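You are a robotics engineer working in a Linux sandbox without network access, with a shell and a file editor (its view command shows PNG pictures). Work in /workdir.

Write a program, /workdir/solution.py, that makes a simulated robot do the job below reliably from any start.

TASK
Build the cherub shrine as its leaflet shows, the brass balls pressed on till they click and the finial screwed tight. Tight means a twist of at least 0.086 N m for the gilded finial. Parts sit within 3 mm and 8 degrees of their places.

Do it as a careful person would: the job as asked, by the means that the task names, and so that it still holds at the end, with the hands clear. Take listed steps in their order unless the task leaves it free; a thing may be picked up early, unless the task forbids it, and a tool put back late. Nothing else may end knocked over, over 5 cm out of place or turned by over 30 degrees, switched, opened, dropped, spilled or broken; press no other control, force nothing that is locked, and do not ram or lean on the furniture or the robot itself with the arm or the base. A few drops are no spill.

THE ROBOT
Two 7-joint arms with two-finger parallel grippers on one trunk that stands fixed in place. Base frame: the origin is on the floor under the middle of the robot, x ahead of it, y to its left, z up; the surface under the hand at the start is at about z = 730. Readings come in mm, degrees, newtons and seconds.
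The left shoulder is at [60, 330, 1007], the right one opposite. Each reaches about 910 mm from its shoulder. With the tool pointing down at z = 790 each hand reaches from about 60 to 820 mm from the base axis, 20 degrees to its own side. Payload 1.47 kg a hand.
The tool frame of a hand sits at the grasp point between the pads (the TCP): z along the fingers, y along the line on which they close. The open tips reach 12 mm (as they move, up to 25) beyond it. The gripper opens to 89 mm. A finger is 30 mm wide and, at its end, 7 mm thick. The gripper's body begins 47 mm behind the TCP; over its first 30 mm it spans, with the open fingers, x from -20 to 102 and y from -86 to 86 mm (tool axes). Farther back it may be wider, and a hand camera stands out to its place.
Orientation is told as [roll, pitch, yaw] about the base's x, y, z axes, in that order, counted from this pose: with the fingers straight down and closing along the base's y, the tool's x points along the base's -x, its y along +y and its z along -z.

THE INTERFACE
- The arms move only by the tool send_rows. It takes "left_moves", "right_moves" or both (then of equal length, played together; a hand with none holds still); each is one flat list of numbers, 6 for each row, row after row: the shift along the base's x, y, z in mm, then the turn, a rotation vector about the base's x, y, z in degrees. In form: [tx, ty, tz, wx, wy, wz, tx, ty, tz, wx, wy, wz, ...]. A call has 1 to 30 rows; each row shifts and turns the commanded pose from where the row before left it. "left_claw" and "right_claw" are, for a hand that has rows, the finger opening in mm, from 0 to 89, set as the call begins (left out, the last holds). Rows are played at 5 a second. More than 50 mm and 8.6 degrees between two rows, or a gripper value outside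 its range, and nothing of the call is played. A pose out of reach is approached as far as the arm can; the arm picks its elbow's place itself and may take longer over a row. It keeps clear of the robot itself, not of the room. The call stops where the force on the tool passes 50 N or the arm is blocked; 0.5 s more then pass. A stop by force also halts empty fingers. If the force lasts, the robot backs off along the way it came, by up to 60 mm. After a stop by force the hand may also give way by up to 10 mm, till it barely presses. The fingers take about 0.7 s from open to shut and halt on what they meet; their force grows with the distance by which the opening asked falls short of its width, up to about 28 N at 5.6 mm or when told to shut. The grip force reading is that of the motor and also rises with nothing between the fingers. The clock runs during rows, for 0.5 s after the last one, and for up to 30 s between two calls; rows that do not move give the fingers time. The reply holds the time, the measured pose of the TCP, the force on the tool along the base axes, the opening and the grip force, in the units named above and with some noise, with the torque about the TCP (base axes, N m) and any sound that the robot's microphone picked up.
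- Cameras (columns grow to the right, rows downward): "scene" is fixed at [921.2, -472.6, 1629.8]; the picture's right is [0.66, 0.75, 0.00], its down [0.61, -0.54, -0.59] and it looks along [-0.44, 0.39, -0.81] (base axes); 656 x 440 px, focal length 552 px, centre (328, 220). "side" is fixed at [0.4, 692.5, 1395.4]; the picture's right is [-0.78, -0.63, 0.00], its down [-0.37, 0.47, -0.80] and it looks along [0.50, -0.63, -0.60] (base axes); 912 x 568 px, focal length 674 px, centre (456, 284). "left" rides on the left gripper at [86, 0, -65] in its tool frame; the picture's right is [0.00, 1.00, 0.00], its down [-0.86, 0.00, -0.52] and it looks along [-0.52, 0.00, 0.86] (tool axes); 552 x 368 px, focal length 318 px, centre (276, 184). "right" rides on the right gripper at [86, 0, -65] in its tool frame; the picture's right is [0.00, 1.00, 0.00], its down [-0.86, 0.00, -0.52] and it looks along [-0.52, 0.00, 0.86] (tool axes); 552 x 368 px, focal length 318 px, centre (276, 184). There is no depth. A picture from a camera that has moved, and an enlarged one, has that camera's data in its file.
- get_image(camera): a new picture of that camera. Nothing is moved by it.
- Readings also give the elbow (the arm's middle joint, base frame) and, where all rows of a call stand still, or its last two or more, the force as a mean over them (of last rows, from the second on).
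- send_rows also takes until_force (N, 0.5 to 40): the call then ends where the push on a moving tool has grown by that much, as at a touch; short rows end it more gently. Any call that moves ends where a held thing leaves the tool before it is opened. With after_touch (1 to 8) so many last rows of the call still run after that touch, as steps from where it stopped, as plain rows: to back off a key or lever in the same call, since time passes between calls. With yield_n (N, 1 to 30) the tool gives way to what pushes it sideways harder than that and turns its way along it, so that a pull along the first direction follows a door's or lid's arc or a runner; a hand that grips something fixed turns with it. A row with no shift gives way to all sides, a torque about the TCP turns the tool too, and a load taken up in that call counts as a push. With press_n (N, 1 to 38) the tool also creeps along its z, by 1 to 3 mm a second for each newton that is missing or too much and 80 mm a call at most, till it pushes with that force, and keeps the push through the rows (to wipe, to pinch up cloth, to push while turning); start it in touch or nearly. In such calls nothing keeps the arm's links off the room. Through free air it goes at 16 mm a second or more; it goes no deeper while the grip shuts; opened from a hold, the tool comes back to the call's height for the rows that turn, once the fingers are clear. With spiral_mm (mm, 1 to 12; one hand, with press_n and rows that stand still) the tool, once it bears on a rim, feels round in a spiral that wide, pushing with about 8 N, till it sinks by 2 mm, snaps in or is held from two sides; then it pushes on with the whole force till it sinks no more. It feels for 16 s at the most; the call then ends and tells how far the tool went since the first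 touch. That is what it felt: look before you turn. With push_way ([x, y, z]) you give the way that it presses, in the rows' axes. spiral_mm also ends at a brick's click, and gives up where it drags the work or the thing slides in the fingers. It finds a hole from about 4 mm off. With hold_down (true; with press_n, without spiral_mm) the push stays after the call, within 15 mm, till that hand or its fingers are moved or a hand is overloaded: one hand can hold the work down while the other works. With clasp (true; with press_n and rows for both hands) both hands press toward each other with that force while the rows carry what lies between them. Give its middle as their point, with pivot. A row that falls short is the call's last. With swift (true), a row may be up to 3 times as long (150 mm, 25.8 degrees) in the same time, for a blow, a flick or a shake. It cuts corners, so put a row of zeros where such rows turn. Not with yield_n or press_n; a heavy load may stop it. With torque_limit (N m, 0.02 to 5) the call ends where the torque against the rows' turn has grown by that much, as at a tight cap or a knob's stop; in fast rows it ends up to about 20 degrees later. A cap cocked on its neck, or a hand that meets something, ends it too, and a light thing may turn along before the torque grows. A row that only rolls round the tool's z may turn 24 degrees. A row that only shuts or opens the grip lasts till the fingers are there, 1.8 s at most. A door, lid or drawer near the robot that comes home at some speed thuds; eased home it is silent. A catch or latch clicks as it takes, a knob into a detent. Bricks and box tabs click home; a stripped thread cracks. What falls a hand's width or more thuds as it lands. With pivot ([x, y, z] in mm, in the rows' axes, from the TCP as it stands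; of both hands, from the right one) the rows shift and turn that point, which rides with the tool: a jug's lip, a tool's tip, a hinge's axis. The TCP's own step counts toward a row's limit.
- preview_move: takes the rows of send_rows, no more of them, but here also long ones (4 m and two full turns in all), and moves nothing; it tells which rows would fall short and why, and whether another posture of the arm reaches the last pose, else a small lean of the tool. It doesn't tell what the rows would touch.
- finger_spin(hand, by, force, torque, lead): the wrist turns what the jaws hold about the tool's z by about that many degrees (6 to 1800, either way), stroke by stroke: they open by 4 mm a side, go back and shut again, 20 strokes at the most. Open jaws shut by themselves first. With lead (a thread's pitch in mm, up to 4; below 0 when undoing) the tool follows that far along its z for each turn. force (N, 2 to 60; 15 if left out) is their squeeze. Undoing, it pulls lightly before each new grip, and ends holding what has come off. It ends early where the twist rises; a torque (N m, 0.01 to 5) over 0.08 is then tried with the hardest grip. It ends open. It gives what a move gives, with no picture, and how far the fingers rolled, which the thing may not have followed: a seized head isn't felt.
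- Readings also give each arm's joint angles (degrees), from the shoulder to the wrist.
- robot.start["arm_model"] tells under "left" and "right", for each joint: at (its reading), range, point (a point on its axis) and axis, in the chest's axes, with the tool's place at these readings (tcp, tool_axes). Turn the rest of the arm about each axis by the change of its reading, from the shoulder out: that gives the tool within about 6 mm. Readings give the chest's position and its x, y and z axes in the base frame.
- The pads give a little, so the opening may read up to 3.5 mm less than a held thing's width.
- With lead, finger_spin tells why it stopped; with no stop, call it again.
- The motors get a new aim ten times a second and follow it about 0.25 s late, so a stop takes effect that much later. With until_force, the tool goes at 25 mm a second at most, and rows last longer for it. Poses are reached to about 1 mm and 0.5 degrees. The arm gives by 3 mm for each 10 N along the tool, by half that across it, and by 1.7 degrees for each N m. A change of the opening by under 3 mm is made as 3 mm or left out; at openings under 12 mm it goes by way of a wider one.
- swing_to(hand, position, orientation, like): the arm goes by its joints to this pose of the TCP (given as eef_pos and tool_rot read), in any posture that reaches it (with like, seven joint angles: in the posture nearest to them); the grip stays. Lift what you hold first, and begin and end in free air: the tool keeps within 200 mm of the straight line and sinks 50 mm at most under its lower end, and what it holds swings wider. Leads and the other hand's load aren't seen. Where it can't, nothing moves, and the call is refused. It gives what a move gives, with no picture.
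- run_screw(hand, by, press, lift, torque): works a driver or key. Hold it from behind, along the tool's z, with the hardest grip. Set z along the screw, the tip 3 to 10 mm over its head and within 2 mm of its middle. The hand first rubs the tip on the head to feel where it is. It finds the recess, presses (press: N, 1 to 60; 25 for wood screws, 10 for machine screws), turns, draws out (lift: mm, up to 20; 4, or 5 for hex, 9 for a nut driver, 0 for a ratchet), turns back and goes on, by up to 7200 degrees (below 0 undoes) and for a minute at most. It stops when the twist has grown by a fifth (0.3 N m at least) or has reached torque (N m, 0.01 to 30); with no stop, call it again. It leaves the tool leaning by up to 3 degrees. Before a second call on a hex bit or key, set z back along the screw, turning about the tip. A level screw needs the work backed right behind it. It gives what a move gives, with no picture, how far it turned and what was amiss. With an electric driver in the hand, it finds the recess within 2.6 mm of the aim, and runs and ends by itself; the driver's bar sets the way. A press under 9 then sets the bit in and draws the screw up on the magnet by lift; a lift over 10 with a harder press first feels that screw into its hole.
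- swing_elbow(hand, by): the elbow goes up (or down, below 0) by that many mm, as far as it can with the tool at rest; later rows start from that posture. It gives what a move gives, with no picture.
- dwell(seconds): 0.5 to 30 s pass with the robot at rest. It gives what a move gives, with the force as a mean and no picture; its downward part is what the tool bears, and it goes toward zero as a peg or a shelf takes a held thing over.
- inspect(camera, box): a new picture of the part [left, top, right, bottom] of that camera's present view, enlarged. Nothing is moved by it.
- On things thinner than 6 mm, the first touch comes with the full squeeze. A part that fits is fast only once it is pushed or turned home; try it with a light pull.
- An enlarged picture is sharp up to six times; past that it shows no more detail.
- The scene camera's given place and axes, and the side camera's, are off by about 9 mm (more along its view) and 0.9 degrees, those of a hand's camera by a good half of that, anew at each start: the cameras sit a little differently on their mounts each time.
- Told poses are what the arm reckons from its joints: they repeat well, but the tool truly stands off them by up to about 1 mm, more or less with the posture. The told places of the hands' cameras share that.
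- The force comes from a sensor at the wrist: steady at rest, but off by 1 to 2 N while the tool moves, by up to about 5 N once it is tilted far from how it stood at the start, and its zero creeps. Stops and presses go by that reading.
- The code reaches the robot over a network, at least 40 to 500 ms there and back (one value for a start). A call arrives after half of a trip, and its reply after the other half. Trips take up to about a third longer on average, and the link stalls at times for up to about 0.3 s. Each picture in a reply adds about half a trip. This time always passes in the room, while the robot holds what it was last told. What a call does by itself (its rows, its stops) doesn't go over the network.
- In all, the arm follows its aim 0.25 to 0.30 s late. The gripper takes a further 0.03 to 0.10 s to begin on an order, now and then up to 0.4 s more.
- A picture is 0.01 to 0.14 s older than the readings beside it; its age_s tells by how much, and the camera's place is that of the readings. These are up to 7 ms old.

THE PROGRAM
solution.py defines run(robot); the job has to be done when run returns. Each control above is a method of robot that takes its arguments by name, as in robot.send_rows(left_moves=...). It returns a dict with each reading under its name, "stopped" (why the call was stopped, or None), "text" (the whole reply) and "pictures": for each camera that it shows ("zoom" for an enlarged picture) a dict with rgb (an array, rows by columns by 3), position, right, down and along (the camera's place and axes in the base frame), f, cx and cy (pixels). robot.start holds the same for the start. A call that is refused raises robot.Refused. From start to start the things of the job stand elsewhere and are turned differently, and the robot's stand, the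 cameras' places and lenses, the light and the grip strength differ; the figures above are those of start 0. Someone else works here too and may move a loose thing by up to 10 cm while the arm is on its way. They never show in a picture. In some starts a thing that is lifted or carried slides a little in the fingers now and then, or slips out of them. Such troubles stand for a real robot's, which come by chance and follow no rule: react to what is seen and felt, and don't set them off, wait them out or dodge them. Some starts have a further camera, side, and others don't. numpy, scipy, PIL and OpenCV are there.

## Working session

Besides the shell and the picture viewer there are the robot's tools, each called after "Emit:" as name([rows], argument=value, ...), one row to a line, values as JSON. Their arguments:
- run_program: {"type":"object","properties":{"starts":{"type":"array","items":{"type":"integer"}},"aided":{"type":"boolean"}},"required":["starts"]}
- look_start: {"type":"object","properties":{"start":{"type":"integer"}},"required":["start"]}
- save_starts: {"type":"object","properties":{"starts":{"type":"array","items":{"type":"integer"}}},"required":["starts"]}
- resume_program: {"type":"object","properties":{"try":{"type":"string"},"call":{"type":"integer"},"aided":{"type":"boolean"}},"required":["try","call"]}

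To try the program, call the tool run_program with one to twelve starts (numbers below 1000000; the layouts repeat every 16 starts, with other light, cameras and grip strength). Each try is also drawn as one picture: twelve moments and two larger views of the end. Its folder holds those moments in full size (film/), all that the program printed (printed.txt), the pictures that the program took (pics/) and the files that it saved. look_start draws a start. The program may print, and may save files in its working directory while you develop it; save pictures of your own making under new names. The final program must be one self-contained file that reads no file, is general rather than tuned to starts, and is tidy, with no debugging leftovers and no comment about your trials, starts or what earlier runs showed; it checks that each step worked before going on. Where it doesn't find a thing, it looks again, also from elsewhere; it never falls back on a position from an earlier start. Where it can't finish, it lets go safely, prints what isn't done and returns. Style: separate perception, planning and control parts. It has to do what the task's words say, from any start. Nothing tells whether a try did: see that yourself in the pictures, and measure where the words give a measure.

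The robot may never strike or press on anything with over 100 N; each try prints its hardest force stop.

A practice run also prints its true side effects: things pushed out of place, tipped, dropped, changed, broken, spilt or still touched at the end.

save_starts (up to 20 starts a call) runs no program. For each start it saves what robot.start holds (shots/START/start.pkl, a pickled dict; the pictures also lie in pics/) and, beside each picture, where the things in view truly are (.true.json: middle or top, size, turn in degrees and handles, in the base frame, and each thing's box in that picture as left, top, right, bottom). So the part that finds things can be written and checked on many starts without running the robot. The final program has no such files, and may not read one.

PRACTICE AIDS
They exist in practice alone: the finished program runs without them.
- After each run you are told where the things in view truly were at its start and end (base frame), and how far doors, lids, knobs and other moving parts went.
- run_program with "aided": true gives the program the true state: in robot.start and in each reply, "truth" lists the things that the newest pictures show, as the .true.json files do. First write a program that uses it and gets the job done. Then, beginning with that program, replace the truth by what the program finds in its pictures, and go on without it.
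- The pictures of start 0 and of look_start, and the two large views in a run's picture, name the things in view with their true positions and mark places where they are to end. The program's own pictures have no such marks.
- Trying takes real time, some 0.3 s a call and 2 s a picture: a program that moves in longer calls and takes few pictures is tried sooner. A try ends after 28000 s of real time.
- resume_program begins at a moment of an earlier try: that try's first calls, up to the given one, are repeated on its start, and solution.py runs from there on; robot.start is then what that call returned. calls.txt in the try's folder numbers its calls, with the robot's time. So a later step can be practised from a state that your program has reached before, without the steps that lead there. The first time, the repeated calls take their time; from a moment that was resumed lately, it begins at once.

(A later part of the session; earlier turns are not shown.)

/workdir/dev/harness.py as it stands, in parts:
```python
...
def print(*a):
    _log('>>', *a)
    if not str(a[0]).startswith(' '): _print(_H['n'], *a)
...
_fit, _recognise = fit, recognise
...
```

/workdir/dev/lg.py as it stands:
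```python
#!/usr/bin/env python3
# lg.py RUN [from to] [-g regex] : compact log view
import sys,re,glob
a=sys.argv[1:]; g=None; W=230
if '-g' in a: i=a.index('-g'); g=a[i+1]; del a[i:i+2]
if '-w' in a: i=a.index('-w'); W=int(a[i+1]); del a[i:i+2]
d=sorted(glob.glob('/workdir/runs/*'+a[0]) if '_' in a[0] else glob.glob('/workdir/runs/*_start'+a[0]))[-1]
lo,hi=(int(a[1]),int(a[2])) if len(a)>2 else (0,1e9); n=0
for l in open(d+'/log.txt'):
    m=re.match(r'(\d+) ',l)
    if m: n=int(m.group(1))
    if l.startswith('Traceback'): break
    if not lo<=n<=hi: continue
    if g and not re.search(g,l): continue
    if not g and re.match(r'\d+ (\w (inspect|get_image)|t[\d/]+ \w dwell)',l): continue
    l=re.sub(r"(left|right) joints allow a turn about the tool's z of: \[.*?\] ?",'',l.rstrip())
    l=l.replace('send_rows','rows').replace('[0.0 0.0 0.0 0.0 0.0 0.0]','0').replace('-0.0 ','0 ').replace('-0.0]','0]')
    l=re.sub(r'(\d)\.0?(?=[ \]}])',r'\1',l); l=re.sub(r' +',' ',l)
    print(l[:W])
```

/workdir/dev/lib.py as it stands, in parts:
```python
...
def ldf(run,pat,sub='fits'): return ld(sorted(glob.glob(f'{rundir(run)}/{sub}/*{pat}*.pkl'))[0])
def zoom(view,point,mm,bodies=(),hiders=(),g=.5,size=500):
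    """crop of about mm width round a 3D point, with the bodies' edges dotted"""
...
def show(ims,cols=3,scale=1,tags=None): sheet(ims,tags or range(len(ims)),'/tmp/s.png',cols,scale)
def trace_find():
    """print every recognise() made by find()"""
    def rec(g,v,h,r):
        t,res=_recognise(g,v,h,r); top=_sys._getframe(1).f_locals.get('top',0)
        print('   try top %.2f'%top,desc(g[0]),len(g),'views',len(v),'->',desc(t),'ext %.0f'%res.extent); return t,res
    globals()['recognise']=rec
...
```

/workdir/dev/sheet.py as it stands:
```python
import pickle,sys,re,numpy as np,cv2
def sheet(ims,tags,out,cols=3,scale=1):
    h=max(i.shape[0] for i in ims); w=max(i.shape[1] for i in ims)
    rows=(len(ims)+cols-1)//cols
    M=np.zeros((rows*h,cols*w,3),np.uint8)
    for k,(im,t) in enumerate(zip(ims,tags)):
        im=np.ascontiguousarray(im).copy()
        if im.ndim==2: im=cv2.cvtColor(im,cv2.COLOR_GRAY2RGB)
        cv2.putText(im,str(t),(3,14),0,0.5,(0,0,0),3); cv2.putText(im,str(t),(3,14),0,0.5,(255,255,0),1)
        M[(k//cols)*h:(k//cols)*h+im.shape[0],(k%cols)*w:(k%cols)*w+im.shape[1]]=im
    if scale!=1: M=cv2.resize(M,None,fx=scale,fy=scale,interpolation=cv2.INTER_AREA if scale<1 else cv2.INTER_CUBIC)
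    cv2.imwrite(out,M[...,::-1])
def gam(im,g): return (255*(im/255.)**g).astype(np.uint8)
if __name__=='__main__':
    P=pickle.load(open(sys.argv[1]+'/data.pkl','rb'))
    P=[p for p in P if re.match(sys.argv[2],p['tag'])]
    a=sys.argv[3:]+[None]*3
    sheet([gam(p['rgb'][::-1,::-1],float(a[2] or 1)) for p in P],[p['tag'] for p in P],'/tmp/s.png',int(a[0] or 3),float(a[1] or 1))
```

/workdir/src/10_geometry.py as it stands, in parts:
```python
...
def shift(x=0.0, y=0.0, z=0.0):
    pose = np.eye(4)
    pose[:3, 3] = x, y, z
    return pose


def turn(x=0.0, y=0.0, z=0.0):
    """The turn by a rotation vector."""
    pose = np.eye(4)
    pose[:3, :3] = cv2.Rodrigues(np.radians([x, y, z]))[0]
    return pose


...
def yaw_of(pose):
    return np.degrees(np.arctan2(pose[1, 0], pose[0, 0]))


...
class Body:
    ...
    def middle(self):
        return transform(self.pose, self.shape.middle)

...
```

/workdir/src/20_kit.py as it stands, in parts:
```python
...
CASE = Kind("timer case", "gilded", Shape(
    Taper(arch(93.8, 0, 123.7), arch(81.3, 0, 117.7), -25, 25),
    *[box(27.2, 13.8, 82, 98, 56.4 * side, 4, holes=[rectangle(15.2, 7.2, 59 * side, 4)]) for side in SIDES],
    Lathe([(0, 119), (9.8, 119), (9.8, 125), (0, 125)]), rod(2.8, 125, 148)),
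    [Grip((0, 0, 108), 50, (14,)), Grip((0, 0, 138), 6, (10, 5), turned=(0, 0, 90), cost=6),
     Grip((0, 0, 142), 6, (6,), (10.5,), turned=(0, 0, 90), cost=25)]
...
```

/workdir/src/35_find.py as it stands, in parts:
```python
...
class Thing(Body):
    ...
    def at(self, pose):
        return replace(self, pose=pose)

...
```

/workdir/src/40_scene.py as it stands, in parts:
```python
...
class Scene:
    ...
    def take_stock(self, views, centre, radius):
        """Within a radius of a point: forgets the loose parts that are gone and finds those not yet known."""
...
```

Emit:
run_program(starts=[64,65,66,67,68,69,70,71,72,73])

```text
start 64: the program ran to its end; ended at 1377 s after 884 calls; force stops 0; side effects: none; picture: runs/042_start64/film.png
truly, at the start (base frame, mm): black plinth middle [530.0, -47.0, 777.0], turned -27.0 degrees; turned leg middle [350.0, -2.0, 757.0], turned -106.0 degrees; turned leg middle [401.0, 126.0, 757.0], turned 95.0 degrees; turned leg middle [485.0, 315.0, 757.0], turned 76.0 degrees; turned leg middle [287.0, 326.0, 740.0], turned 85.0 degrees; black deck middle [458.0, 214.0, 757.0], turned 164.0 degrees; gilded timer case middle [636.0, 278.0, 816.0], turned -100.0 degrees; cherub panel middle [608.0, -349.0, 807.0], turned -91.0 degrees; resin wing middle [603.0, -221.0, 775.0], turned -91.0 degrees; candle cup middle [565.0, -245.0, 753.0], turned 52.0 degrees; little candle middle [345.0, -230.0, 766.0], turned 93.0 degrees; resin wing middle [533.0, -220.0, 775.0], turned -91.0 degrees; candle cup middle [378.0, -85.0, 753.0], turned -155.0 degrees; little candle middle [519.0, -403.0, 766.0], turned 27.0 degrees; halo cog middle [618.0, 161.0, 748.0], turned 108.0 degrees; oval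 medallion middle [531.0, -338.0, 764.0], turned -91.0 degrees
truly, at the end (base frame, mm): black plinth middle [529.0, -47.0, 777.0], turned -27.0 degrees; turned leg middle [615.0, -34.0, 777.0], turned -151.0 degrees; turned leg middle [489.0, 28.0, 777.0], turned 50.0 degrees; turned leg middle [462.0, -25.0, 777.0], turned -13.0 degrees; turned leg middle [588.0, -88.0, 777.0], turned -175.0 degrees; black deck middle [538.0, -30.0, 807.0], turned -26.0 degrees; gilded timer case middle [542.0, -23.0, 870.0], turned -26.0 degrees; cherub panel middle [526.0, -56.0, 861.0], turned -26.0 degrees; resin wing middle [466.0, 17.0, 913.0], turned 154.0 degrees; candle cup middle [567.0, -120.0, 773.0], turned -129.0 degrees; little candle middle [448.0, -61.0, 797.0], turned 48.0 degrees; resin wing middle [622.0, -56.0, 913.0], turned -26.0 degrees; candle cup middle [449.0, -61.0, 773.0], turned -66.0 degrees; little candle middle [567.0, -120.0, 797.0], turned -17.0 degrees; halo cog middle [542.0, -23.0, 927.0], turned 95.0 degrees; oval medallion middle [506.0, -94.0, 775.0], turned -26.0 degrees
445 Step 10: the timer case doesn't go into its seat.
500 Step 10: the timer case doesn't go into its seat.
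541 Step 10: the timer case doesn't go into its seat.
884 The shrine is built.
calls 884 robot s 1377.1 real 2473 cpu 65

start 65: the program ran to its end; ended at 1197 s after 619 calls; force stops 0; side effects: none; picture: runs/042_start65/film.png
truly, at the start (base frame, mm): black plinth middle [525.0, 50.0, 777.0], turned -90.0 degrees; turned leg middle [539.0, 387.0, 757.0], turned -4.0 degrees; turned leg middle [440.0, 404.0, 757.0], turned -154.0 degrees; turned leg middle [372.0, 104.0, 757.0], turned -66.0 degrees; turned leg middle [573.0, 212.0, 757.0], turned -30.0 degrees; black deck middle [446.0, 289.0, 757.0], turned 10.0 degrees; gilded timer case middle [634.0, 394.0, 816.0], turned 62.0 degrees; cherub panel middle [617.0, -250.0, 807.0], turned -90.0 degrees; resin wing middle [610.0, -122.0, 775.0], turned -90.0 degrees; candle cup middle [611.0, -346.0, 742.0], turned 98.0 degrees; little candle middle [346.0, -170.0, 766.0], turned -177.0 degrees; resin wing middle [540.0, -122.0, 775.0], turned -90.0 degrees; candle cup middle [391.0, -1.0, 753.0], turned 172.0 degrees; little candle middle [466.0, -137.0, 766.0], turned 149.0 degrees; halo cog middle [632.0, 161.0, 748.0], turned 159.0 degrees; oval medallion middle [540.0, -240.0, 764.0], turned -90.0 degrees
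truly, at the end (base frame, mm): black plinth middle [525.0, 50.0, 777.0], turned -90.0 degrees; turned leg middle [515.0, -20.0, 777.0], turned 146.0 degrees; turned leg middle [575.0, 120.0, 777.0], turned 100.0 degrees; turned leg middle [575.0, -20.0, 777.0], turned -21.0 degrees; turned leg middle [515.0, 120.0, 777.0], turned -105.0 degrees; black deck middle [545.0, 50.0, 807.0], turned -90.0 degrees; gilded timer case middle [553.0, 51.0, 870.0], turned -89.0 degrees; cherub panel middle [516.0, 50.0, 861.0], turned -90.0 degrees; resin wing middle [554.0, 137.0, 913.0], turned 91.0 degrees; candle cup middle [477.0, -16.0, 773.0], turned 24.0 degrees; little candle middle [476.0, -16.0, 797.0], turned -177.0 degrees; resin wing middle [561.0, -35.0, 913.0], turned -89.0 degrees; candle cup middle [477.0, 116.0, 773.0], turned -143.0 degrees; little candle middle [477.0, 116.0, 797.0], turned 74.0 degrees; halo cog middle [554.0, 50.0, 927.0], turned 26.0 degrees; oval medallion middle [473.0, 50.0, 775.0], turned -90.0 degrees
524 Step 17: the cup needed a closer look.
619 The shrine is built.
calls 619 robot s 1196.8 real 2016 cpu 61

start 66: the program ran to its end; ended at 1235 s after 659 calls; force stops 0; side effects: none; picture: runs/042_start66/film.png
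truly, at the start (base frame, mm): black plinth middle [475.0, -100.0, 777.0], turned -90.0 degrees; turned leg middle [342.0, -36.0, 757.0], turned -154.0 degrees; turned leg middle [429.0, 247.0, 757.0], turned -162.0 degrees; turned leg middle [289.0, -44.0, 757.0], turned 175.0 degrees; turned leg middle [309.0, 305.0, 740.0], turned -7.0 degrees; black deck middle [324.0, 97.0, 757.0], turned 175.0 degrees; gilded timer case middle [599.0, 206.0, 816.0], turned 100.0 degrees; cherub panel middle [567.0, -400.0, 807.0], turned -90.0 degrees; resin wing middle [560.0, -272.0, 775.0], turned -90.0 degrees; candle cup middle [448.0, -504.0, 742.0], turned 99.0 degrees; little candle middle [333.0, -378.0, 766.0], turned -18.0 degrees; resin wing middle [490.0, -272.0, 775.0], turned -90.0 degrees; candle cup middle [629.0, -446.0, 742.0], turned 32.0 degrees; little candle middle [341.0, -101.0, 766.0], turned 8.0 degrees; halo cog middle [354.0, 244.0, 748.0], turned 175.0 degrees; oval medallion middle [490.0, -390.0, 764.0], turned -90.0 degrees
truly, at the end (base frame, mm): black plinth middle [476.0, -99.0, 777.0], turned -90.0 degrees; turned leg middle [526.0, -29.0, 777.0], turned 101.0 degrees; turned leg middle [466.0, -29.0, 777.0], turned 93.0 degrees; turned leg middle [526.0, -169.0, 777.0], turned 144.0 degrees; turned leg middle [466.0, -169.0, 777.0], turned 69.0 degrees; black deck middle [496.0, -99.0, 807.0], turned -89.0 degrees; gilded timer case middle [504.0, -98.0, 870.0], turned -89.0 degrees; cherub panel middle [467.0, -99.0, 861.0], turned -89.0 degrees; resin wing middle [505.0, -12.0, 913.0], turned 91.0 degrees; candle cup middle [427.0, -33.0, 773.0], turned 9.0 degrees; little candle middle [427.0, -165.0, 797.0], turned 161.0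 degrees; resin wing middle [511.0, -184.0, 913.0], turned -89.0 degrees; candle cup middle [427.0, -165.0, 773.0], turned -148.0 degrees; little candle middle [427.0, -33.0, 797.0], turned 159.0 degrees; halo cog middle [504.0, -98.0, 927.0], turned 114.0 degrees; oval medallion middle [424.0, -99.0, 775.0], turned -90.0 degrees
323 Step 10: the timer case doesn't go into its seat.
659 The shrine is built.
calls 659 robot s 1235.2 real 2161 cpu 52

start 67: the program ran to its end; ended at 1309 s after 701 calls; force stops 0; side effects: none; picture: runs/042_start67/film.png
truly, at the start (base frame, mm): black plinth middle [575.0, 50.0, 777.0], turned -90.0 degrees; turned leg middle [400.0, 467.0, 740.0], turned 177.0 degrees; turned leg middle [404.0, 361.0, 757.0], turned -43.0 degrees; turned leg middle [346.0, 110.0, 740.0], turned 89.0 degrees; turned leg middle [376.0, 201.0, 757.0], turned 137.0 degrees; black deck middle [495.0, 417.0, 757.0], turned -88.0 degrees; gilded timer case middle [815.0, 352.0, 755.0], turned 79.0 degrees; cherub panel middle [667.0, -250.0, 807.0], turned -90.0 degrees; resin wing middle [660.0, -122.0, 775.0], turned -90.0 degrees; candle cup middle [481.0, -220.0, 753.0], turned -33.0 degrees; little candle middle [416.0, -200.0, 766.0], turned 165.0 degrees; resin wing middle [590.0, -122.0, 775.0], turned -90.0 degrees; candle cup middle [466.0, -349.0, 742.0], turned 28.0 degrees; little candle middle [647.0, -354.0, 737.0], turned -180.0 degrees; halo cog middle [376.0, 281.0, 748.0], turned -108.0 degrees; oval medallion middle [590.0, -240.0, 764.0], turned -90.0 degrees
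truly, at the end (base frame, mm): black plinth middle [572.0, 51.0, 777.0], turned -89.0 degrees; turned leg middle [561.0, 121.0, 777.0], turned 177.0 degrees; turned leg middle [622.0, 121.0, 777.0], turned -117.0 degrees; turned leg middle [563.0, -20.0, 777.0], turned -10.0 degrees; turned leg middle [623.0, -18.0, 777.0], turned 167.0 degrees; black deck middle [592.0, 50.0, 807.0], turned -89.0 degrees; gilded timer case middle [600.0, 50.0, 870.0], turned -88.0 degrees; cherub panel middle [562.0, 50.0, 861.0], turned -89.0 degrees; resin wing middle [608.0, -36.0, 913.0], turned -88.0 degrees; candle cup middle [523.0, 116.0, 773.0], turned -46.0 degrees; little candle middle [522.0, 116.0, 797.0], turned 45.0 degrees; resin wing middle [600.0, 137.0, 913.0], turned 92.0 degrees; candle cup middle [524.0, -16.0, 773.0], turned -17.0 degrees; little candle middle [524.0, -16.0, 797.0], turned 105.0 degrees; halo cog middle [599.0, 51.0, 927.0], turned -3.0 degrees; oval medallion middle [520.0, 50.0, 775.0], turned -89.0 degrees
457 Step 13: the left hand was held up.
701 The shrine is built.
calls 701 robot s 1308.7 real 2160 cpu 66

start 68: the program ran to its end; ended at 1353 s after 1163 calls; force stops 0; side effects: none; picture: runs/042_start68/film.png
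truly, at the start (base frame, mm): black plinth middle [620.0, -19.0, 777.0], turned -169.0 degrees; turned leg middle [657.0, 393.0, 741.0], turned 3.0 degrees; turned leg middle [443.0, 237.0, 740.0], turned 90.0 degrees; turned leg middle [601.0, 159.0, 757.0], turned -171.0 degrees; turned leg middle [477.0, 282.0, 757.0], turned 1.0 degrees; black deck middle [591.0, 299.0, 757.0], turned -8.0 degrees; gilded timer case middle [738.0, 199.0, 816.0], turned -1.0 degrees; cherub panel middle [767.0, -300.0, 807.0], turned -90.0 degrees; resin wing middle [760.0, -172.0, 775.0], turned -90.0 degrees; candle cup middle [798.0, -175.0, 753.0], turned -127.0 degrees; little candle middle [630.0, -206.0, 766.0], turned -23.0 degrees; resin wing middle [690.0, -172.0, 775.0], turned -90.0 degrees; candle cup middle [549.0, -411.0, 742.0], turned 100.0 degrees; little candle middle [510.0, -195.0, 766.0], turned 80.0 degrees; halo cog middle [790.0, 90.0, 748.0], turned 83.0 degrees; oval medallion middle [690.0, -290.0, 764.0], turned -90.0 degrees
truly, at the end (base frame, mm): black plinth middle [620.0, -19.0, 777.0], turned -169.0 degrees; turned leg middle [687.0, 5.0, 777.0], turned -57.0 degrees; turned leg middle [550.0, -23.0, 777.0], turned -86.0 degrees; turned leg middle [561.0, -81.0, 777.0], turned 175.0 degrees; turned leg middle [699.0, -54.0, 777.0], turned 16.0 degrees; black deck middle [625.0, -39.0, 807.0], turned -169.0 degrees; gilded timer case middle [626.0, -46.0, 870.0], turned -169.0 degrees; cherub panel middle [628.0, 47.0, 785.0], turned -169.0 degrees; resin wing middle [760.0, -172.0, 775.0], turned -90.0 degrees; candle cup middle [798.0, -175.0, 753.0], turned -127.0 degrees; little candle middle [630.0, -206.0, 766.0], turned -23.0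 degrees; resin wing middle [690.0, -172.0, 775.0], turned -90.0 degrees; candle cup middle [549.0, -411.0, 742.0], turned 100.0 degrees; halo cog middle [790.0, 90.0, 748.0], turned 83.0 degrees; oval medallion middle [690.0, -290.0, 764.0], turned -90.0 degrees; brass ball middle [561.0, -82.0, 815.0], turned -102.0 degrees
76 Step 1: the fingers missed the leg.
196 Step 5: the deck slipped out of the fingers.
383 Step 10: the timer case doesn't go into its seat.
429 Step 11: the cherub panel slipped out of the fingers.
499 Step 11: there is no way to bring the cherub panel to its seat.
584 Step 11: there is no way to bring the cherub panel to its seat.
669 Step 11: there is no way to bring the cherub panel to its seat.
744 Step 11: there is no way to bring the cherub panel to its seat.
819 Step 11: there is no way to bring the cherub panel to its seat.
894 Step 11: there is no way to bring the cherub panel to its seat.
903 Step 11: there is no way to bring the cherub panel to its seat.
969 Step 11: there is no way to bring the cherub panel to its seat.
978 Step 11: there is no way to bring the cherub panel to its seat.
1161 Step 11: no cherub panel is to be seen.
1163 Not done: seating the cherub panel, seating the wing, seating the wing, seating the cog, seating the finial, seating the cup, seating the cup, seating the candle, seating the candle, seating the medallion.
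calls 1163 robot s 1352.7 real 1703 cpu 117

start 69: the program ran to its end; ended at 1230 s after 701 calls; force stops 0; side effects: none; picture: runs/042_start69/film.png
truly, at the start (base frame, mm): black plinth middle [606.0, 28.0, 777.0], turned -10.0 degrees; turned leg middle [703.0, 243.0, 757.0], turned -168.0 degrees; turned leg middle [696.0, 197.0, 757.0], turned -44.0 degrees; turned leg middle [450.0, 99.0, 757.0], turned 73.0 degrees; turned leg middle [397.0, 408.0, 757.0], turned 29.0 degrees; black deck middle [513.0, 308.0, 757.0], turned -15.0 degrees; gilded timer case middle [591.0, 540.0, 755.0], turned -174.0 degrees; cherub panel middle [667.0, -250.0, 807.0], turned -90.0 degrees; resin wing middle [660.0, -122.0, 775.0], turned -90.0 degrees; candle cup middle [418.0, -37.0, 753.0], turned 135.0 degrees; little candle middle [558.0, -82.0, 766.0], turned 56.0 degrees; resin wing middle [590.0, -122.0, 775.0], turned -90.0 degrees; candle cup middle [426.0, 35.0, 753.0], turned -63.0 degrees; little candle middle [602.0, -293.0, 766.0], turned 7.0 degrees; halo cog middle [377.0, 177.0, 748.0], turned 85.0 degrees; oval medallion middle [590.0, -240.0, 764.0], turned -90.0 degrees
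truly, at the end (base frame, mm): black plinth middle [606.0, 28.0, 777.0], turned -10.0 degrees; turned leg middle [684.0, 65.0, 777.0], turned 72.0 degrees; turned leg middle [536.0, 30.0, 777.0], turned -134.0 degrees; turned leg middle [546.0, 89.0, 777.0], turned -32.0 degrees; turned leg middle [673.0, 6.0, 777.0], turned 14.0 degrees; black deck middle [610.0, 48.0, 807.0], turned -9.0 degrees; gilded timer case middle [610.0, 56.0, 870.0], turned -9.0 degrees; cherub panel middle [604.0, 19.0, 861.0], turned -9.0 degrees; resin wing middle [525.0, 73.0, 913.0], turned 171.0 degrees; candle cup middle [533.0, -8.0, 773.0], turned 0.0 degrees; little candle middle [663.0, -30.0, 797.0], turned 10.0 degrees; resin wing middle [696.0, 48.0, 913.0], turned -9.0 degrees; candle cup middle [663.0, -30.0, 773.0], turned 102.0 degrees; halo cog middle [610.0, 56.0, 927.0], turned -48.0 degrees; oval medallion middle [598.0, -23.0, 775.0], turned -10.0 degrees; brass ball middle [536.0, 30.0, 815.0], turned -103.0 degrees
373 Step 10: the timer case doesn't go into its seat.
701 The shrine is built.
calls 701 robot s 1229.5 real 2138 cpu 58

start 70: the program ran to its end; ended at 1395 s after 921 calls; force stops 1, the hardest at 87 N; side effects: shrine case on the floor; picture: runs/042_start70/film.png
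truly, at the start (base frame, mm): black plinth middle [525.0, -48.0, 777.0], turned -91.0 degrees; turned leg middle [333.0, 286.0, 757.0], turned 115.0 degrees; turned leg middle [558.0, 356.0, 740.0], turned 177.0 degrees; turned leg middle [347.0, 239.0, 757.0], turned 64.0 degrees; turned leg middle [374.0, -33.0, 757.0], turned 125.0 degrees; black deck middle [483.0, 178.0, 757.0], turned -91.0 degrees; gilded timer case middle [592.0, 182.0, 816.0], turned -107.0 degrees; cherub panel middle [613.0, -349.0, 807.0], turned -91.0 degrees; resin wing middle [608.0, -221.0, 775.0], turned -91.0 degrees; candle cup middle [411.0, -294.0, 753.0], turned -134.0 degrees; little candle middle [626.0, -98.0, 766.0], turned 28.0 degrees; resin wing middle [538.0, -220.0, 775.0], turned -91.0 degrees; candle cup middle [410.0, -219.0, 753.0], turned -13.0 degrees; little candle middle [574.0, -167.0, 766.0], turned 63.0 degrees; halo cog middle [476.0, 315.0, 748.0], turned -142.0 degrees; oval medallion middle [536.0, -338.0, 764.0], turned -91.0 degrees
truly, at the end (base frame, mm): black plinth middle [524.0, -47.0, 777.0], turned -91.0 degrees; turned leg middle [575.0, 23.0, 777.0], turned 116.0 degrees; turned leg middle [115.0, 137.0, 56.0], turned 172.0 degrees; turned leg middle [574.0, -117.0, 777.0], turned -161.0 degrees; turned leg middle [515.0, 24.0, 777.0], turned 155.0 degrees; black deck middle [483.0, 178.0, 757.0], turned -91.0 degrees; gilded timer case middle [677.0, 1364.0, 25.0], turned 170.0 degrees; cherub panel middle [613.0, -349.0, 807.0], turned -91.0 degrees; resin wing middle [608.0, -221.0, 775.0], turned -91.0 degrees; candle cup middle [411.0, -294.0, 753.0], turned -134.0 degrees; little candle middle [626.0, -98.0, 766.0], turned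 28.0 degrees; resin wing middle [538.0, -220.0, 775.0], turned -91.0 degrees; candle cup middle [410.0, -219.0, 753.0], turned -13.0 degrees; little candle middle [574.0, -167.0, 766.0], turned 63.0 degrees; halo cog middle [476.0, 315.0, 748.0], turned -142.0 degrees; oval medallion middle [536.0, -338.0, 764.0], turned -91.0 degrees
68 Step 0: the left arm fell short: None.
69 Step 1: the left arm fell short: stopped (left hand): the held thing left the tool; the commanded pose is now the measured one.
139 Step 4: the left arm fell short: stopped (left hand): the force on the tool passed its limit at 87 N (the readings are from after the stop); the commanded pose is now the measured one.
142 Step 4: the leg isn't where it was.
450 Step 4: no leg is to be seen.
684 Step 4: no leg is to be seen.
919 Step 4: no leg is to be seen.
921 Not done: seating the leg, seating the deck, seating the ball, seating the ball, seating the ball, seating the ball, seating the timer case, seating the cherub panel, seating the wing, seating the wing, seating the cog, seating the finial, seating the cup, seating the cup, seating the candle, seating the candle, seating the medallion.
calls 921 robot s 1395.3 real 1845 cpu 353

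start 71: the program ran to its end; ended at 1455 s after 905 calls; force stops 0; side effects: none; picture: runs/042_start71/film.png
truly, at the start (base frame, mm): black plinth middle [475.0, -50.0, 777.0], turned -90.0 degrees; turned leg middle [330.0, 239.0, 757.0], turned 88.0 degrees; turned leg middle [564.0, 105.0, 757.0], turned 173.0 degrees; turned leg middle [496.0, 349.0, 740.0], turned -6.0 degrees; turned leg middle [297.0, 96.0, 757.0], turned 22.0 degrees; black deck middle [430.0, 175.0, 757.0], turned -90.0 degrees; gilded timer case middle [573.0, 281.0, 816.0], turned -73.0 degrees; cherub panel middle [567.0, -350.0, 807.0], turned -90.0 degrees; resin wing middle [560.0, -222.0, 775.0], turned -90.0 degrees; candle cup middle [541.0, -451.0, 742.0], turned -177.0 degrees; little candle middle [345.0, -238.0, 766.0], turned 34.0 degrees; resin wing middle [490.0, -222.0, 775.0], turned -90.0 degrees; candle cup middle [368.0, -434.0, 742.0], turned -140.0 degrees; little candle middle [438.0, -453.0, 737.0], turned 0.0 degrees; halo cog middle [590.0, -22.0, 748.0], turned -173.0 degrees; oval medallion middle [490.0, -340.0, 764.0], turned -90.0 degrees
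truly, at the end (base frame, mm): black plinth middle [469.0, -47.0, 777.0], turned -87.0 degrees; turned leg middle [522.0, -114.0, 777.0], turned 15.0 degrees; turned leg middle [515.0, 26.0, 777.0], turned 146.0 degrees; turned leg middle [462.0, -117.0, 777.0], turned -106.0 degrees; turned leg middle [455.0, 23.0, 777.0], turned -66.0 degrees; black deck middle [489.0, -45.0, 807.0], turned -87.0 degrees; gilded timer case middle [497.0, -44.0, 870.0], turned -86.0 degrees; cherub panel middle [459.0, -47.0, 861.0], turned -87.0 degrees; resin wing middle [495.0, 42.0, 913.0], turned 94.0 degrees; candle cup middle [417.0, 17.0, 773.0], turned 108.0 degrees; little candle middle [416.0, 16.0, 797.0], turned -101.0 degrees; resin wing middle [507.0, -130.0, 913.0], turned -86.0 degrees; candle cup middle [424.0, -115.0, 773.0], turned 100.0 degrees; little candle middle [423.0, -115.0, 797.0], turned 30.0 degrees; halo cog middle [497.0, -44.0, 927.0], turned 40.0 degrees; oval medallion middle [417.0, -49.0, 775.0], turned -87.0 degrees
243 Step 6: the ball doesn't go into its seat.
292 Step 6: the ball doesn't go into its seat.
343 Step 6: the ball doesn't go into its seat.
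905 The shrine is built.
calls 905 robot s 1454.7 real 2928 cpu 79

start 72: the program ran to its end; ended at 1472 s after 712 calls; force stops 0; side effects: none; picture: runs/042_start72/film.png
truly, at the start (base frame, mm): black plinth middle [472.0, 100.0, 777.0], turned -89.0 degrees; turned leg middle [313.0, 464.0, 757.0], turned 88.0 degrees; turned leg middle [368.0, 147.0, 757.0], turned -175.0 degrees; turned leg middle [274.0, 177.0, 757.0], turned 131.0 degrees; turned leg middle [281.0, 108.0, 757.0], turned 108.0 degrees; black deck middle [424.0, 324.0, 757.0], turned -89.0 degrees; gilded timer case middle [556.0, 434.0, 816.0], turned 31.0 degrees; cherub panel middle [567.0, -199.0, 807.0], turned -89.0 degrees; resin wing middle [559.0, -71.0, 775.0], turned -89.0 degrees; candle cup middle [337.0, -301.0, 741.0], turned 178.0 degrees; little candle middle [302.0, -35.0, 766.0], turned 171.0 degrees; resin wing middle [489.0, -72.0, 775.0], turned -89.0 degrees; candle cup middle [357.0, -92.0, 753.0], turned -6.0 degrees; little candle middle [334.0, -198.0, 766.0], turned 20.0 degrees; halo cog middle [508.0, 236.0, 748.0], turned -166.0 degrees; oval medallion middle [490.0, -190.0, 764.0], turned -89.0 degrees
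truly, at the end (base frame, mm): black plinth middle [472.0, 99.0, 777.0], turned -89.0 degrees; turned leg middle [461.0, 169.0, 777.0], turned -175.0 degrees; turned leg middle [522.0, 170.0, 777.0], turned 132.0 degrees; turned leg middle [523.0, 30.0, 777.0], turned 64.0 degrees; black deck middle [492.0, 99.0, 807.0], turned -89.0 degrees; gilded timer case middle [500.0, 99.0, 870.0], turned -88.0 degrees; cherub panel middle [462.0, 99.0, 861.0], turned -89.0 degrees; resin wing middle [501.0, 185.0, 913.0], turned 92.0 degrees; candle cup middle [424.0, 33.0, 773.0], turned -168.0 degrees; little candle middle [422.0, 165.0, 797.0], turned 67.0 degrees; resin wing middle [507.0, 13.0, 913.0], turned -88.0 degrees; candle cup middle [423.0, 165.0, 773.0], turned 98.0 degrees; little candle middle [424.0, 33.0, 797.0], turned -84.0 degrees; halo cog middle [499.0, 99.0, 927.0], turned -44.0 degrees; oval medallion middle [420.0, 99.0, 775.0], turned -89.0 degrees; brass ball middle [463.0, 29.0, 815.0], turned -91.0 degrees
351 Step 10: the timer case doesn't go into its seat.
712 The shrine is built.
calls 712 robot s 1471.4 real 2408 cpu 58

start 73: the program ran to its end; ended at 1663 s after 872 calls; force stops 0; side effects: none; picture: runs/042_start73/film.png
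truly, at the start (base frame, mm): black plinth middle [475.0, 100.0, 777.0], turned -90.0 degrees; turned leg middle [287.0, 330.0, 757.0], turned 112.0 degrees; turned leg middle [588.0, 251.0, 757.0], turned 100.0 degrees; turned leg middle [374.0, 138.0, 757.0], turned 167.0 degrees; turned leg middle [303.0, 282.0, 757.0], turned -13.0 degrees; black deck middle [430.0, 325.0, 757.0], turned -90.0 degrees; gilded timer case middle [592.0, 445.0, 816.0], turned 135.0 degrees; cherub panel middle [567.0, -200.0, 807.0], turned -90.0 degrees; resin wing middle [560.0, -72.0, 775.0], turned -90.0 degrees; candle cup middle [302.0, -75.0, 753.0], turned -76.0 degrees; little candle middle [586.0, -27.0, 766.0], turned -40.0 degrees; resin wing middle [490.0, -72.0, 775.0], turned -90.0 degrees; candle cup middle [331.0, -208.0, 753.0], turned -112.0 degrees; little candle middle [540.0, -291.0, 754.0], turned 121.0 degrees; halo cog middle [532.0, 322.0, 748.0], turned 119.0 degrees; oval medallion middle [490.0, -190.0, 764.0], turned -90.0 degrees
truly, at the end (base frame, mm): black plinth middle [475.0, 100.0, 777.0], turned -90.0 degrees; turned leg middle [465.0, 30.0, 777.0], turned 112.0 degrees; turned leg middle [525.0, 170.0, 777.0], turned 29.0 degrees; turned leg middle [465.0, 170.0, 777.0], turned 77.0 degrees; turned leg middle [525.0, 30.0, 777.0], turned -58.0 degrees; black deck middle [495.0, 100.0, 807.0], turned -89.0 degrees; gilded timer case middle [503.0, 100.0, 870.0], turned -89.0 degrees; cherub panel middle [466.0, 99.0, 861.0], turned -89.0 degrees; resin wing middle [504.0, 186.0, 913.0], turned 91.0 degrees; candle cup middle [427.0, 166.0, 773.0], turned 135.0 degrees; little candle middle [426.0, 166.0, 797.0], turned -130.0 degrees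; resin wing middle [511.0, 14.0, 913.0], turned -89.0 degrees; candle cup middle [427.0, 34.0, 773.0], turned -22.0 degrees; little candle middle [427.0, 34.0, 797.0], turned 75.0 degrees; halo cog middle [503.0, 100.0, 927.0], turned 24.0 degrees; oval medallion middle [423.0, 100.0, 775.0], turned 90.0 degrees
424 Step 14: the cog slipped out of the fingers.
445 Step 14: the cog slipped out of the fingers.
655 Step 20: the medallion slipped out of the fingers.
671 Step 20: the medallion isn't where it was.
682 Step 20: there is no way to bring the medallion to its seat.
703 Step 20: the medallion slipped out of the fingers.
822 Step 20: the medallion doesn't go into its seat.
872 The shrine is built.
calls 872 robot s 1663.1 real 2525 cpu 87
```

```bash
cd /workdir; du -sh runs/042_start64/*; for d in runs/0[0-3]*_start*; do rm -rf $d/pics; done; du -sh runs; cd dev; python3 lg.py 042_start70 58 76 -w 260 | grep -v FIT
```

```text
20K	runs/042_start64/calls.txt
661M	runs/042_start64/ck
3.0M	runs/042_start64/film
1.4M	runs/042_start64/film.png
247M	runs/042_start64/fits
132K	runs/042_start64/log.txt
48M	runs/042_start64/pics
4.0K	runs/042_start64/printed.txt
120K	runs/042_start64/solution.py
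38G	runs
62 t64/59 l swing_to -> [400 -131.4 1041.9] [-0.2 31 59.9] F[-0.2 -0.3 -0.2] g14.8
CK 67 stock
STOCK 19.3s {'finial': 1, 'timer case': -1} plinth [525, -47, 777] up1 s0.78; cherub panel [613, -348, 807] up1 s0.72; medallion [536, -337, 764] up1 s0.71; wing [538, -219, 775] up1 s0.65; wing [608, -219, 774] up1 s0.76; deck [483, 178, 757] up1 s0.77; ball 
68 t88/150 l swing_to -> [588.4 258.1 911.2] [-1.2 31.8 119.9] F[0.2 -0.6 23.7] g18.8
>> Step 0: the left arm fell short: None.
CK 68 recover
CK 68 do leg
MOVE right leg [333, 286, 757] up1 s0.68 -> [576 22 777] cost 0 w 21 lean 0 0.0
69 t92/160 l swing_to -> [578.7 263.1 914.8] [-0.4 30.2 121.5] F[-1.5 0.9 2.8] g15.6 T[0 -0.1 0.06] stopped (left hand): the held thing left the tool
>> Step 1: the left arm fell short: stopped (left hand): the held thing left the tool; the commanded pose is now the measured one.
CK 69 recover
CK 69 do leg
MOVE right leg [333, 286, 757] up1 s0.68 -> [576 22 777] cost 0 w 21 lean 0 0.0
70 t96/169 l swing_to -> [285 425.2 1130.2] [0.1 0.1 -179.9] F[-0.6 0 -0.3] g14.8
71 t98/172 r swing_to -> [369 -206.4 1075.4] [0.1 0.1 142.4] F[0 -0.1 -0.2] g14.8
72 t101/173 r swing_to -> [332.5 286.9 842.2] [0 0 104.8] F[-0.2 -0.1 -0.4] g14.8
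74 t104/175 r rows {moves: 2x0 claw: 32} -> [333 286.1 842] [0 -0.1 104.8] F[-0.3 -0.1 -0.4] g32.0
76 t106/176 r rows {moves: 2x[-0.2 0.3 -19.7 -0.1 0 0.2]} -> [332.9 286.2 822.2] [0 -0.1 105.3] F[-0.2 0 -0.1] g32.0
```

```bash
cd /workdir; for d in runs/0[01]*_start* runs/02[0-6]_start*; do rm -rf $d/ck $d/fits; done; du -sh runs; df -h /workdir | tail -1; ls -laS runs/042_start64/ck | head -5;  ls -laS runs/042_start64/ck | tail -2; cd dev; grep -m1 STOCK ../runs/042_start70/log.txt; cat > /tmp/x.py <<'E'
from lib import *
import lib
sc,v,c,r=ldf('042_start70','0067_stock','ck')
lib.trace_find()
import io,contextlib
f=io.StringIO()
with contextlib.redirect_stdout(f): sc.take_stock(v,c,r)
print('\n'.join(l for l in f.getvalue().split('\n') if any(k in l for k in ('case','plinth','deck','panel'))))
print([desc(d) for d in sc.doubts])
E
python3 - < /tmp/x.py
```

```text
27G	runs
/dev/vda        252G   29G   53G  36% /
total 675884
-rw-r--r-- 1 agent agent 19523121 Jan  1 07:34 0067_stock.pkl
-rw-r--r-- 1 agent agent  8961708 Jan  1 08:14 0871_insert.pkl
-rw-r--r-- 1 agent agent  8961503 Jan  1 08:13 0839_insert.pkl
-rw-r--r-- 1 agent agent  8961381 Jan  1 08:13 0846_do.pkl
drwxr-xr-x 2 agent agent     4096 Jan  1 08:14 .
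drwxr-xr-x 6 agent agent     4096 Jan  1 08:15 ..
STOCK 19.3s {'finial': 1, 'timer case': -1} plinth [525, -47, 777] up1.0 s0.78; cherub panel [613, -348, 807] up1.0 s0.72; medallion [536, -337, 764] up1.0 s0.71; wing [538, -219, 775] up1.0 s0.65; wing [608, -219, 774] up1.0 s0.76; deck [483, 178, 757] up1.0 s0.77; ball [362, -180, 752] up1.0 s0.88; ball [464, -398, 751] up1.0 s0.88; ball [348, -241, 752] up1.0 s0.87; ball [338, -82, 752] up1.0 s0.82; candle [574, -167, 769] up1.0 s0.61; cog [476, 316, 748] up1.0 s0.41; leg [558, 357, 740] up-0.0 s0.51; candle [626, -98, 769] up1.0 s0.59; leg [333, 286, 757] up1.0 s0.68; cup [409, -219, 754] up1.0 s0.69; leg [346, 239, 757] up1.0 s0.66; leg [374, -32, 757] up1.0 s0.64; cup [410, -294, 754] up1.0 s0.65; finial [344, 157, 755] up0.0 s0.46; finial [603, 220, 755] up-0.1 s0.43
   try top 0.38 cherub panel [615, -348, 808] up1.0 s1.00 1 views 6 -> cherub panel [613, -348, 807] up1.0 s0.72 ext 699
   try top 0.77 plinth [526, -45, 777] up1.0 s1.00 2 views 6 -> plinth [525, -47, 777] up1.0 s0.78 ext 10964
   try top 0.61 deck [482, 179, 757] up1.0 s1.00 7 views 6 -> deck [483, 178, 757] up1.0 s0.77 ext 5070
   try top 0.48 timer case [598, 203, 816] up1.0 s1.00 13 views 4 -> timer case [592, 182, 816] up1.0 s0.26 ext 1738
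   try top 0.42 timer case [278, 59, 804] up1.0 s1.00 9 views 2 -> timer case [282, 53, 804] up1.0 s0.11 ext 1438
   try top 0.40 deck [482, 79, 757] up1.0 s1.00 11 views 6 -> deck [481, 69, 757] up1.0 s0.17 ext 3547
   try top 0.37 timer case [278, -141, 804] up1.0 s1.00 7 views 1 -> timer case [281, -140, 804] up1.0 s0.14 ext 578
   try top 0.30 plinth [550, 75, 777] up1.0 s1.00 3 views 6 -> deck [569, 119, 757] up1.0 s0.10 ext 3323
['timer case [598, 203, 816] up1.0 s1.00', 'deck [482, 79, 757] up1.0 s1.00', 'plinth [550, 75, 777] up1.0 s1.00', 'candle [864, 221, 757] up1.0 s1.00', 'candle [866, -207, 757] up1.0 s1.00', 'finial [578, 129, 759] up1.0 s1.00', 'finial [568, 141, 751] up-0.5 s1.00', 'finial [330, 243, 739] up-0.5 s1.00']
```

```bash
cd /workdir/dev; cat > /tmp/x.py <<'E'
from lib import *
import lib
sc,v,c,r=ldf('042_start70','0067_stock','ck')
got=[]
def rec(g,vv,h,r):
    t,res=lib._recognise(g,vv,h,r)
    if g[0].kind is CASE and not got: got.append((g,vv,h,r,t))
    return t,res
lib.recognise=rec
sc.take_stock(v,c,r)
g,vv,h,r,t=got[0]
dump(got[0],'/tmp/case70.pkl')
print([(x.kind.name[:4],*x.middle.round().astype(int).tolist(),round(yaw_of(x.pose))) for x in g]); print(yaw_of(t.pose))
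true=t.at(shift(592,182,742)@turn(z=-107))
print(lib._recognise([true],vv,h,r)[0].support)
show([zoom(x,t.middle,260,[t,true],h,size=400) for x in vv],4)
E
python3 - < /tmp/x.py
```

```text
[('time', 598, 203, 816, -110), ('time', 594, 191, 816, 70), ('deck', 550, 211, 757, 160), ('time', 598, 203, 816, 80), ('time', 594, 175, 767, 120), ('time', 594, 207, 816, 60), ('time', 598, 199, 816, -100), ('time', 598, 207, 816, -120), ('time', 590, 207, 816, -130), ('deck', 554, 199, 757, 150), ('time', 590, 199, 767, 180), ('time', 590, 183, 816, 90), ('time', 590, 175, 816, 50)]
65.2101956160505
0.709034732895983
```

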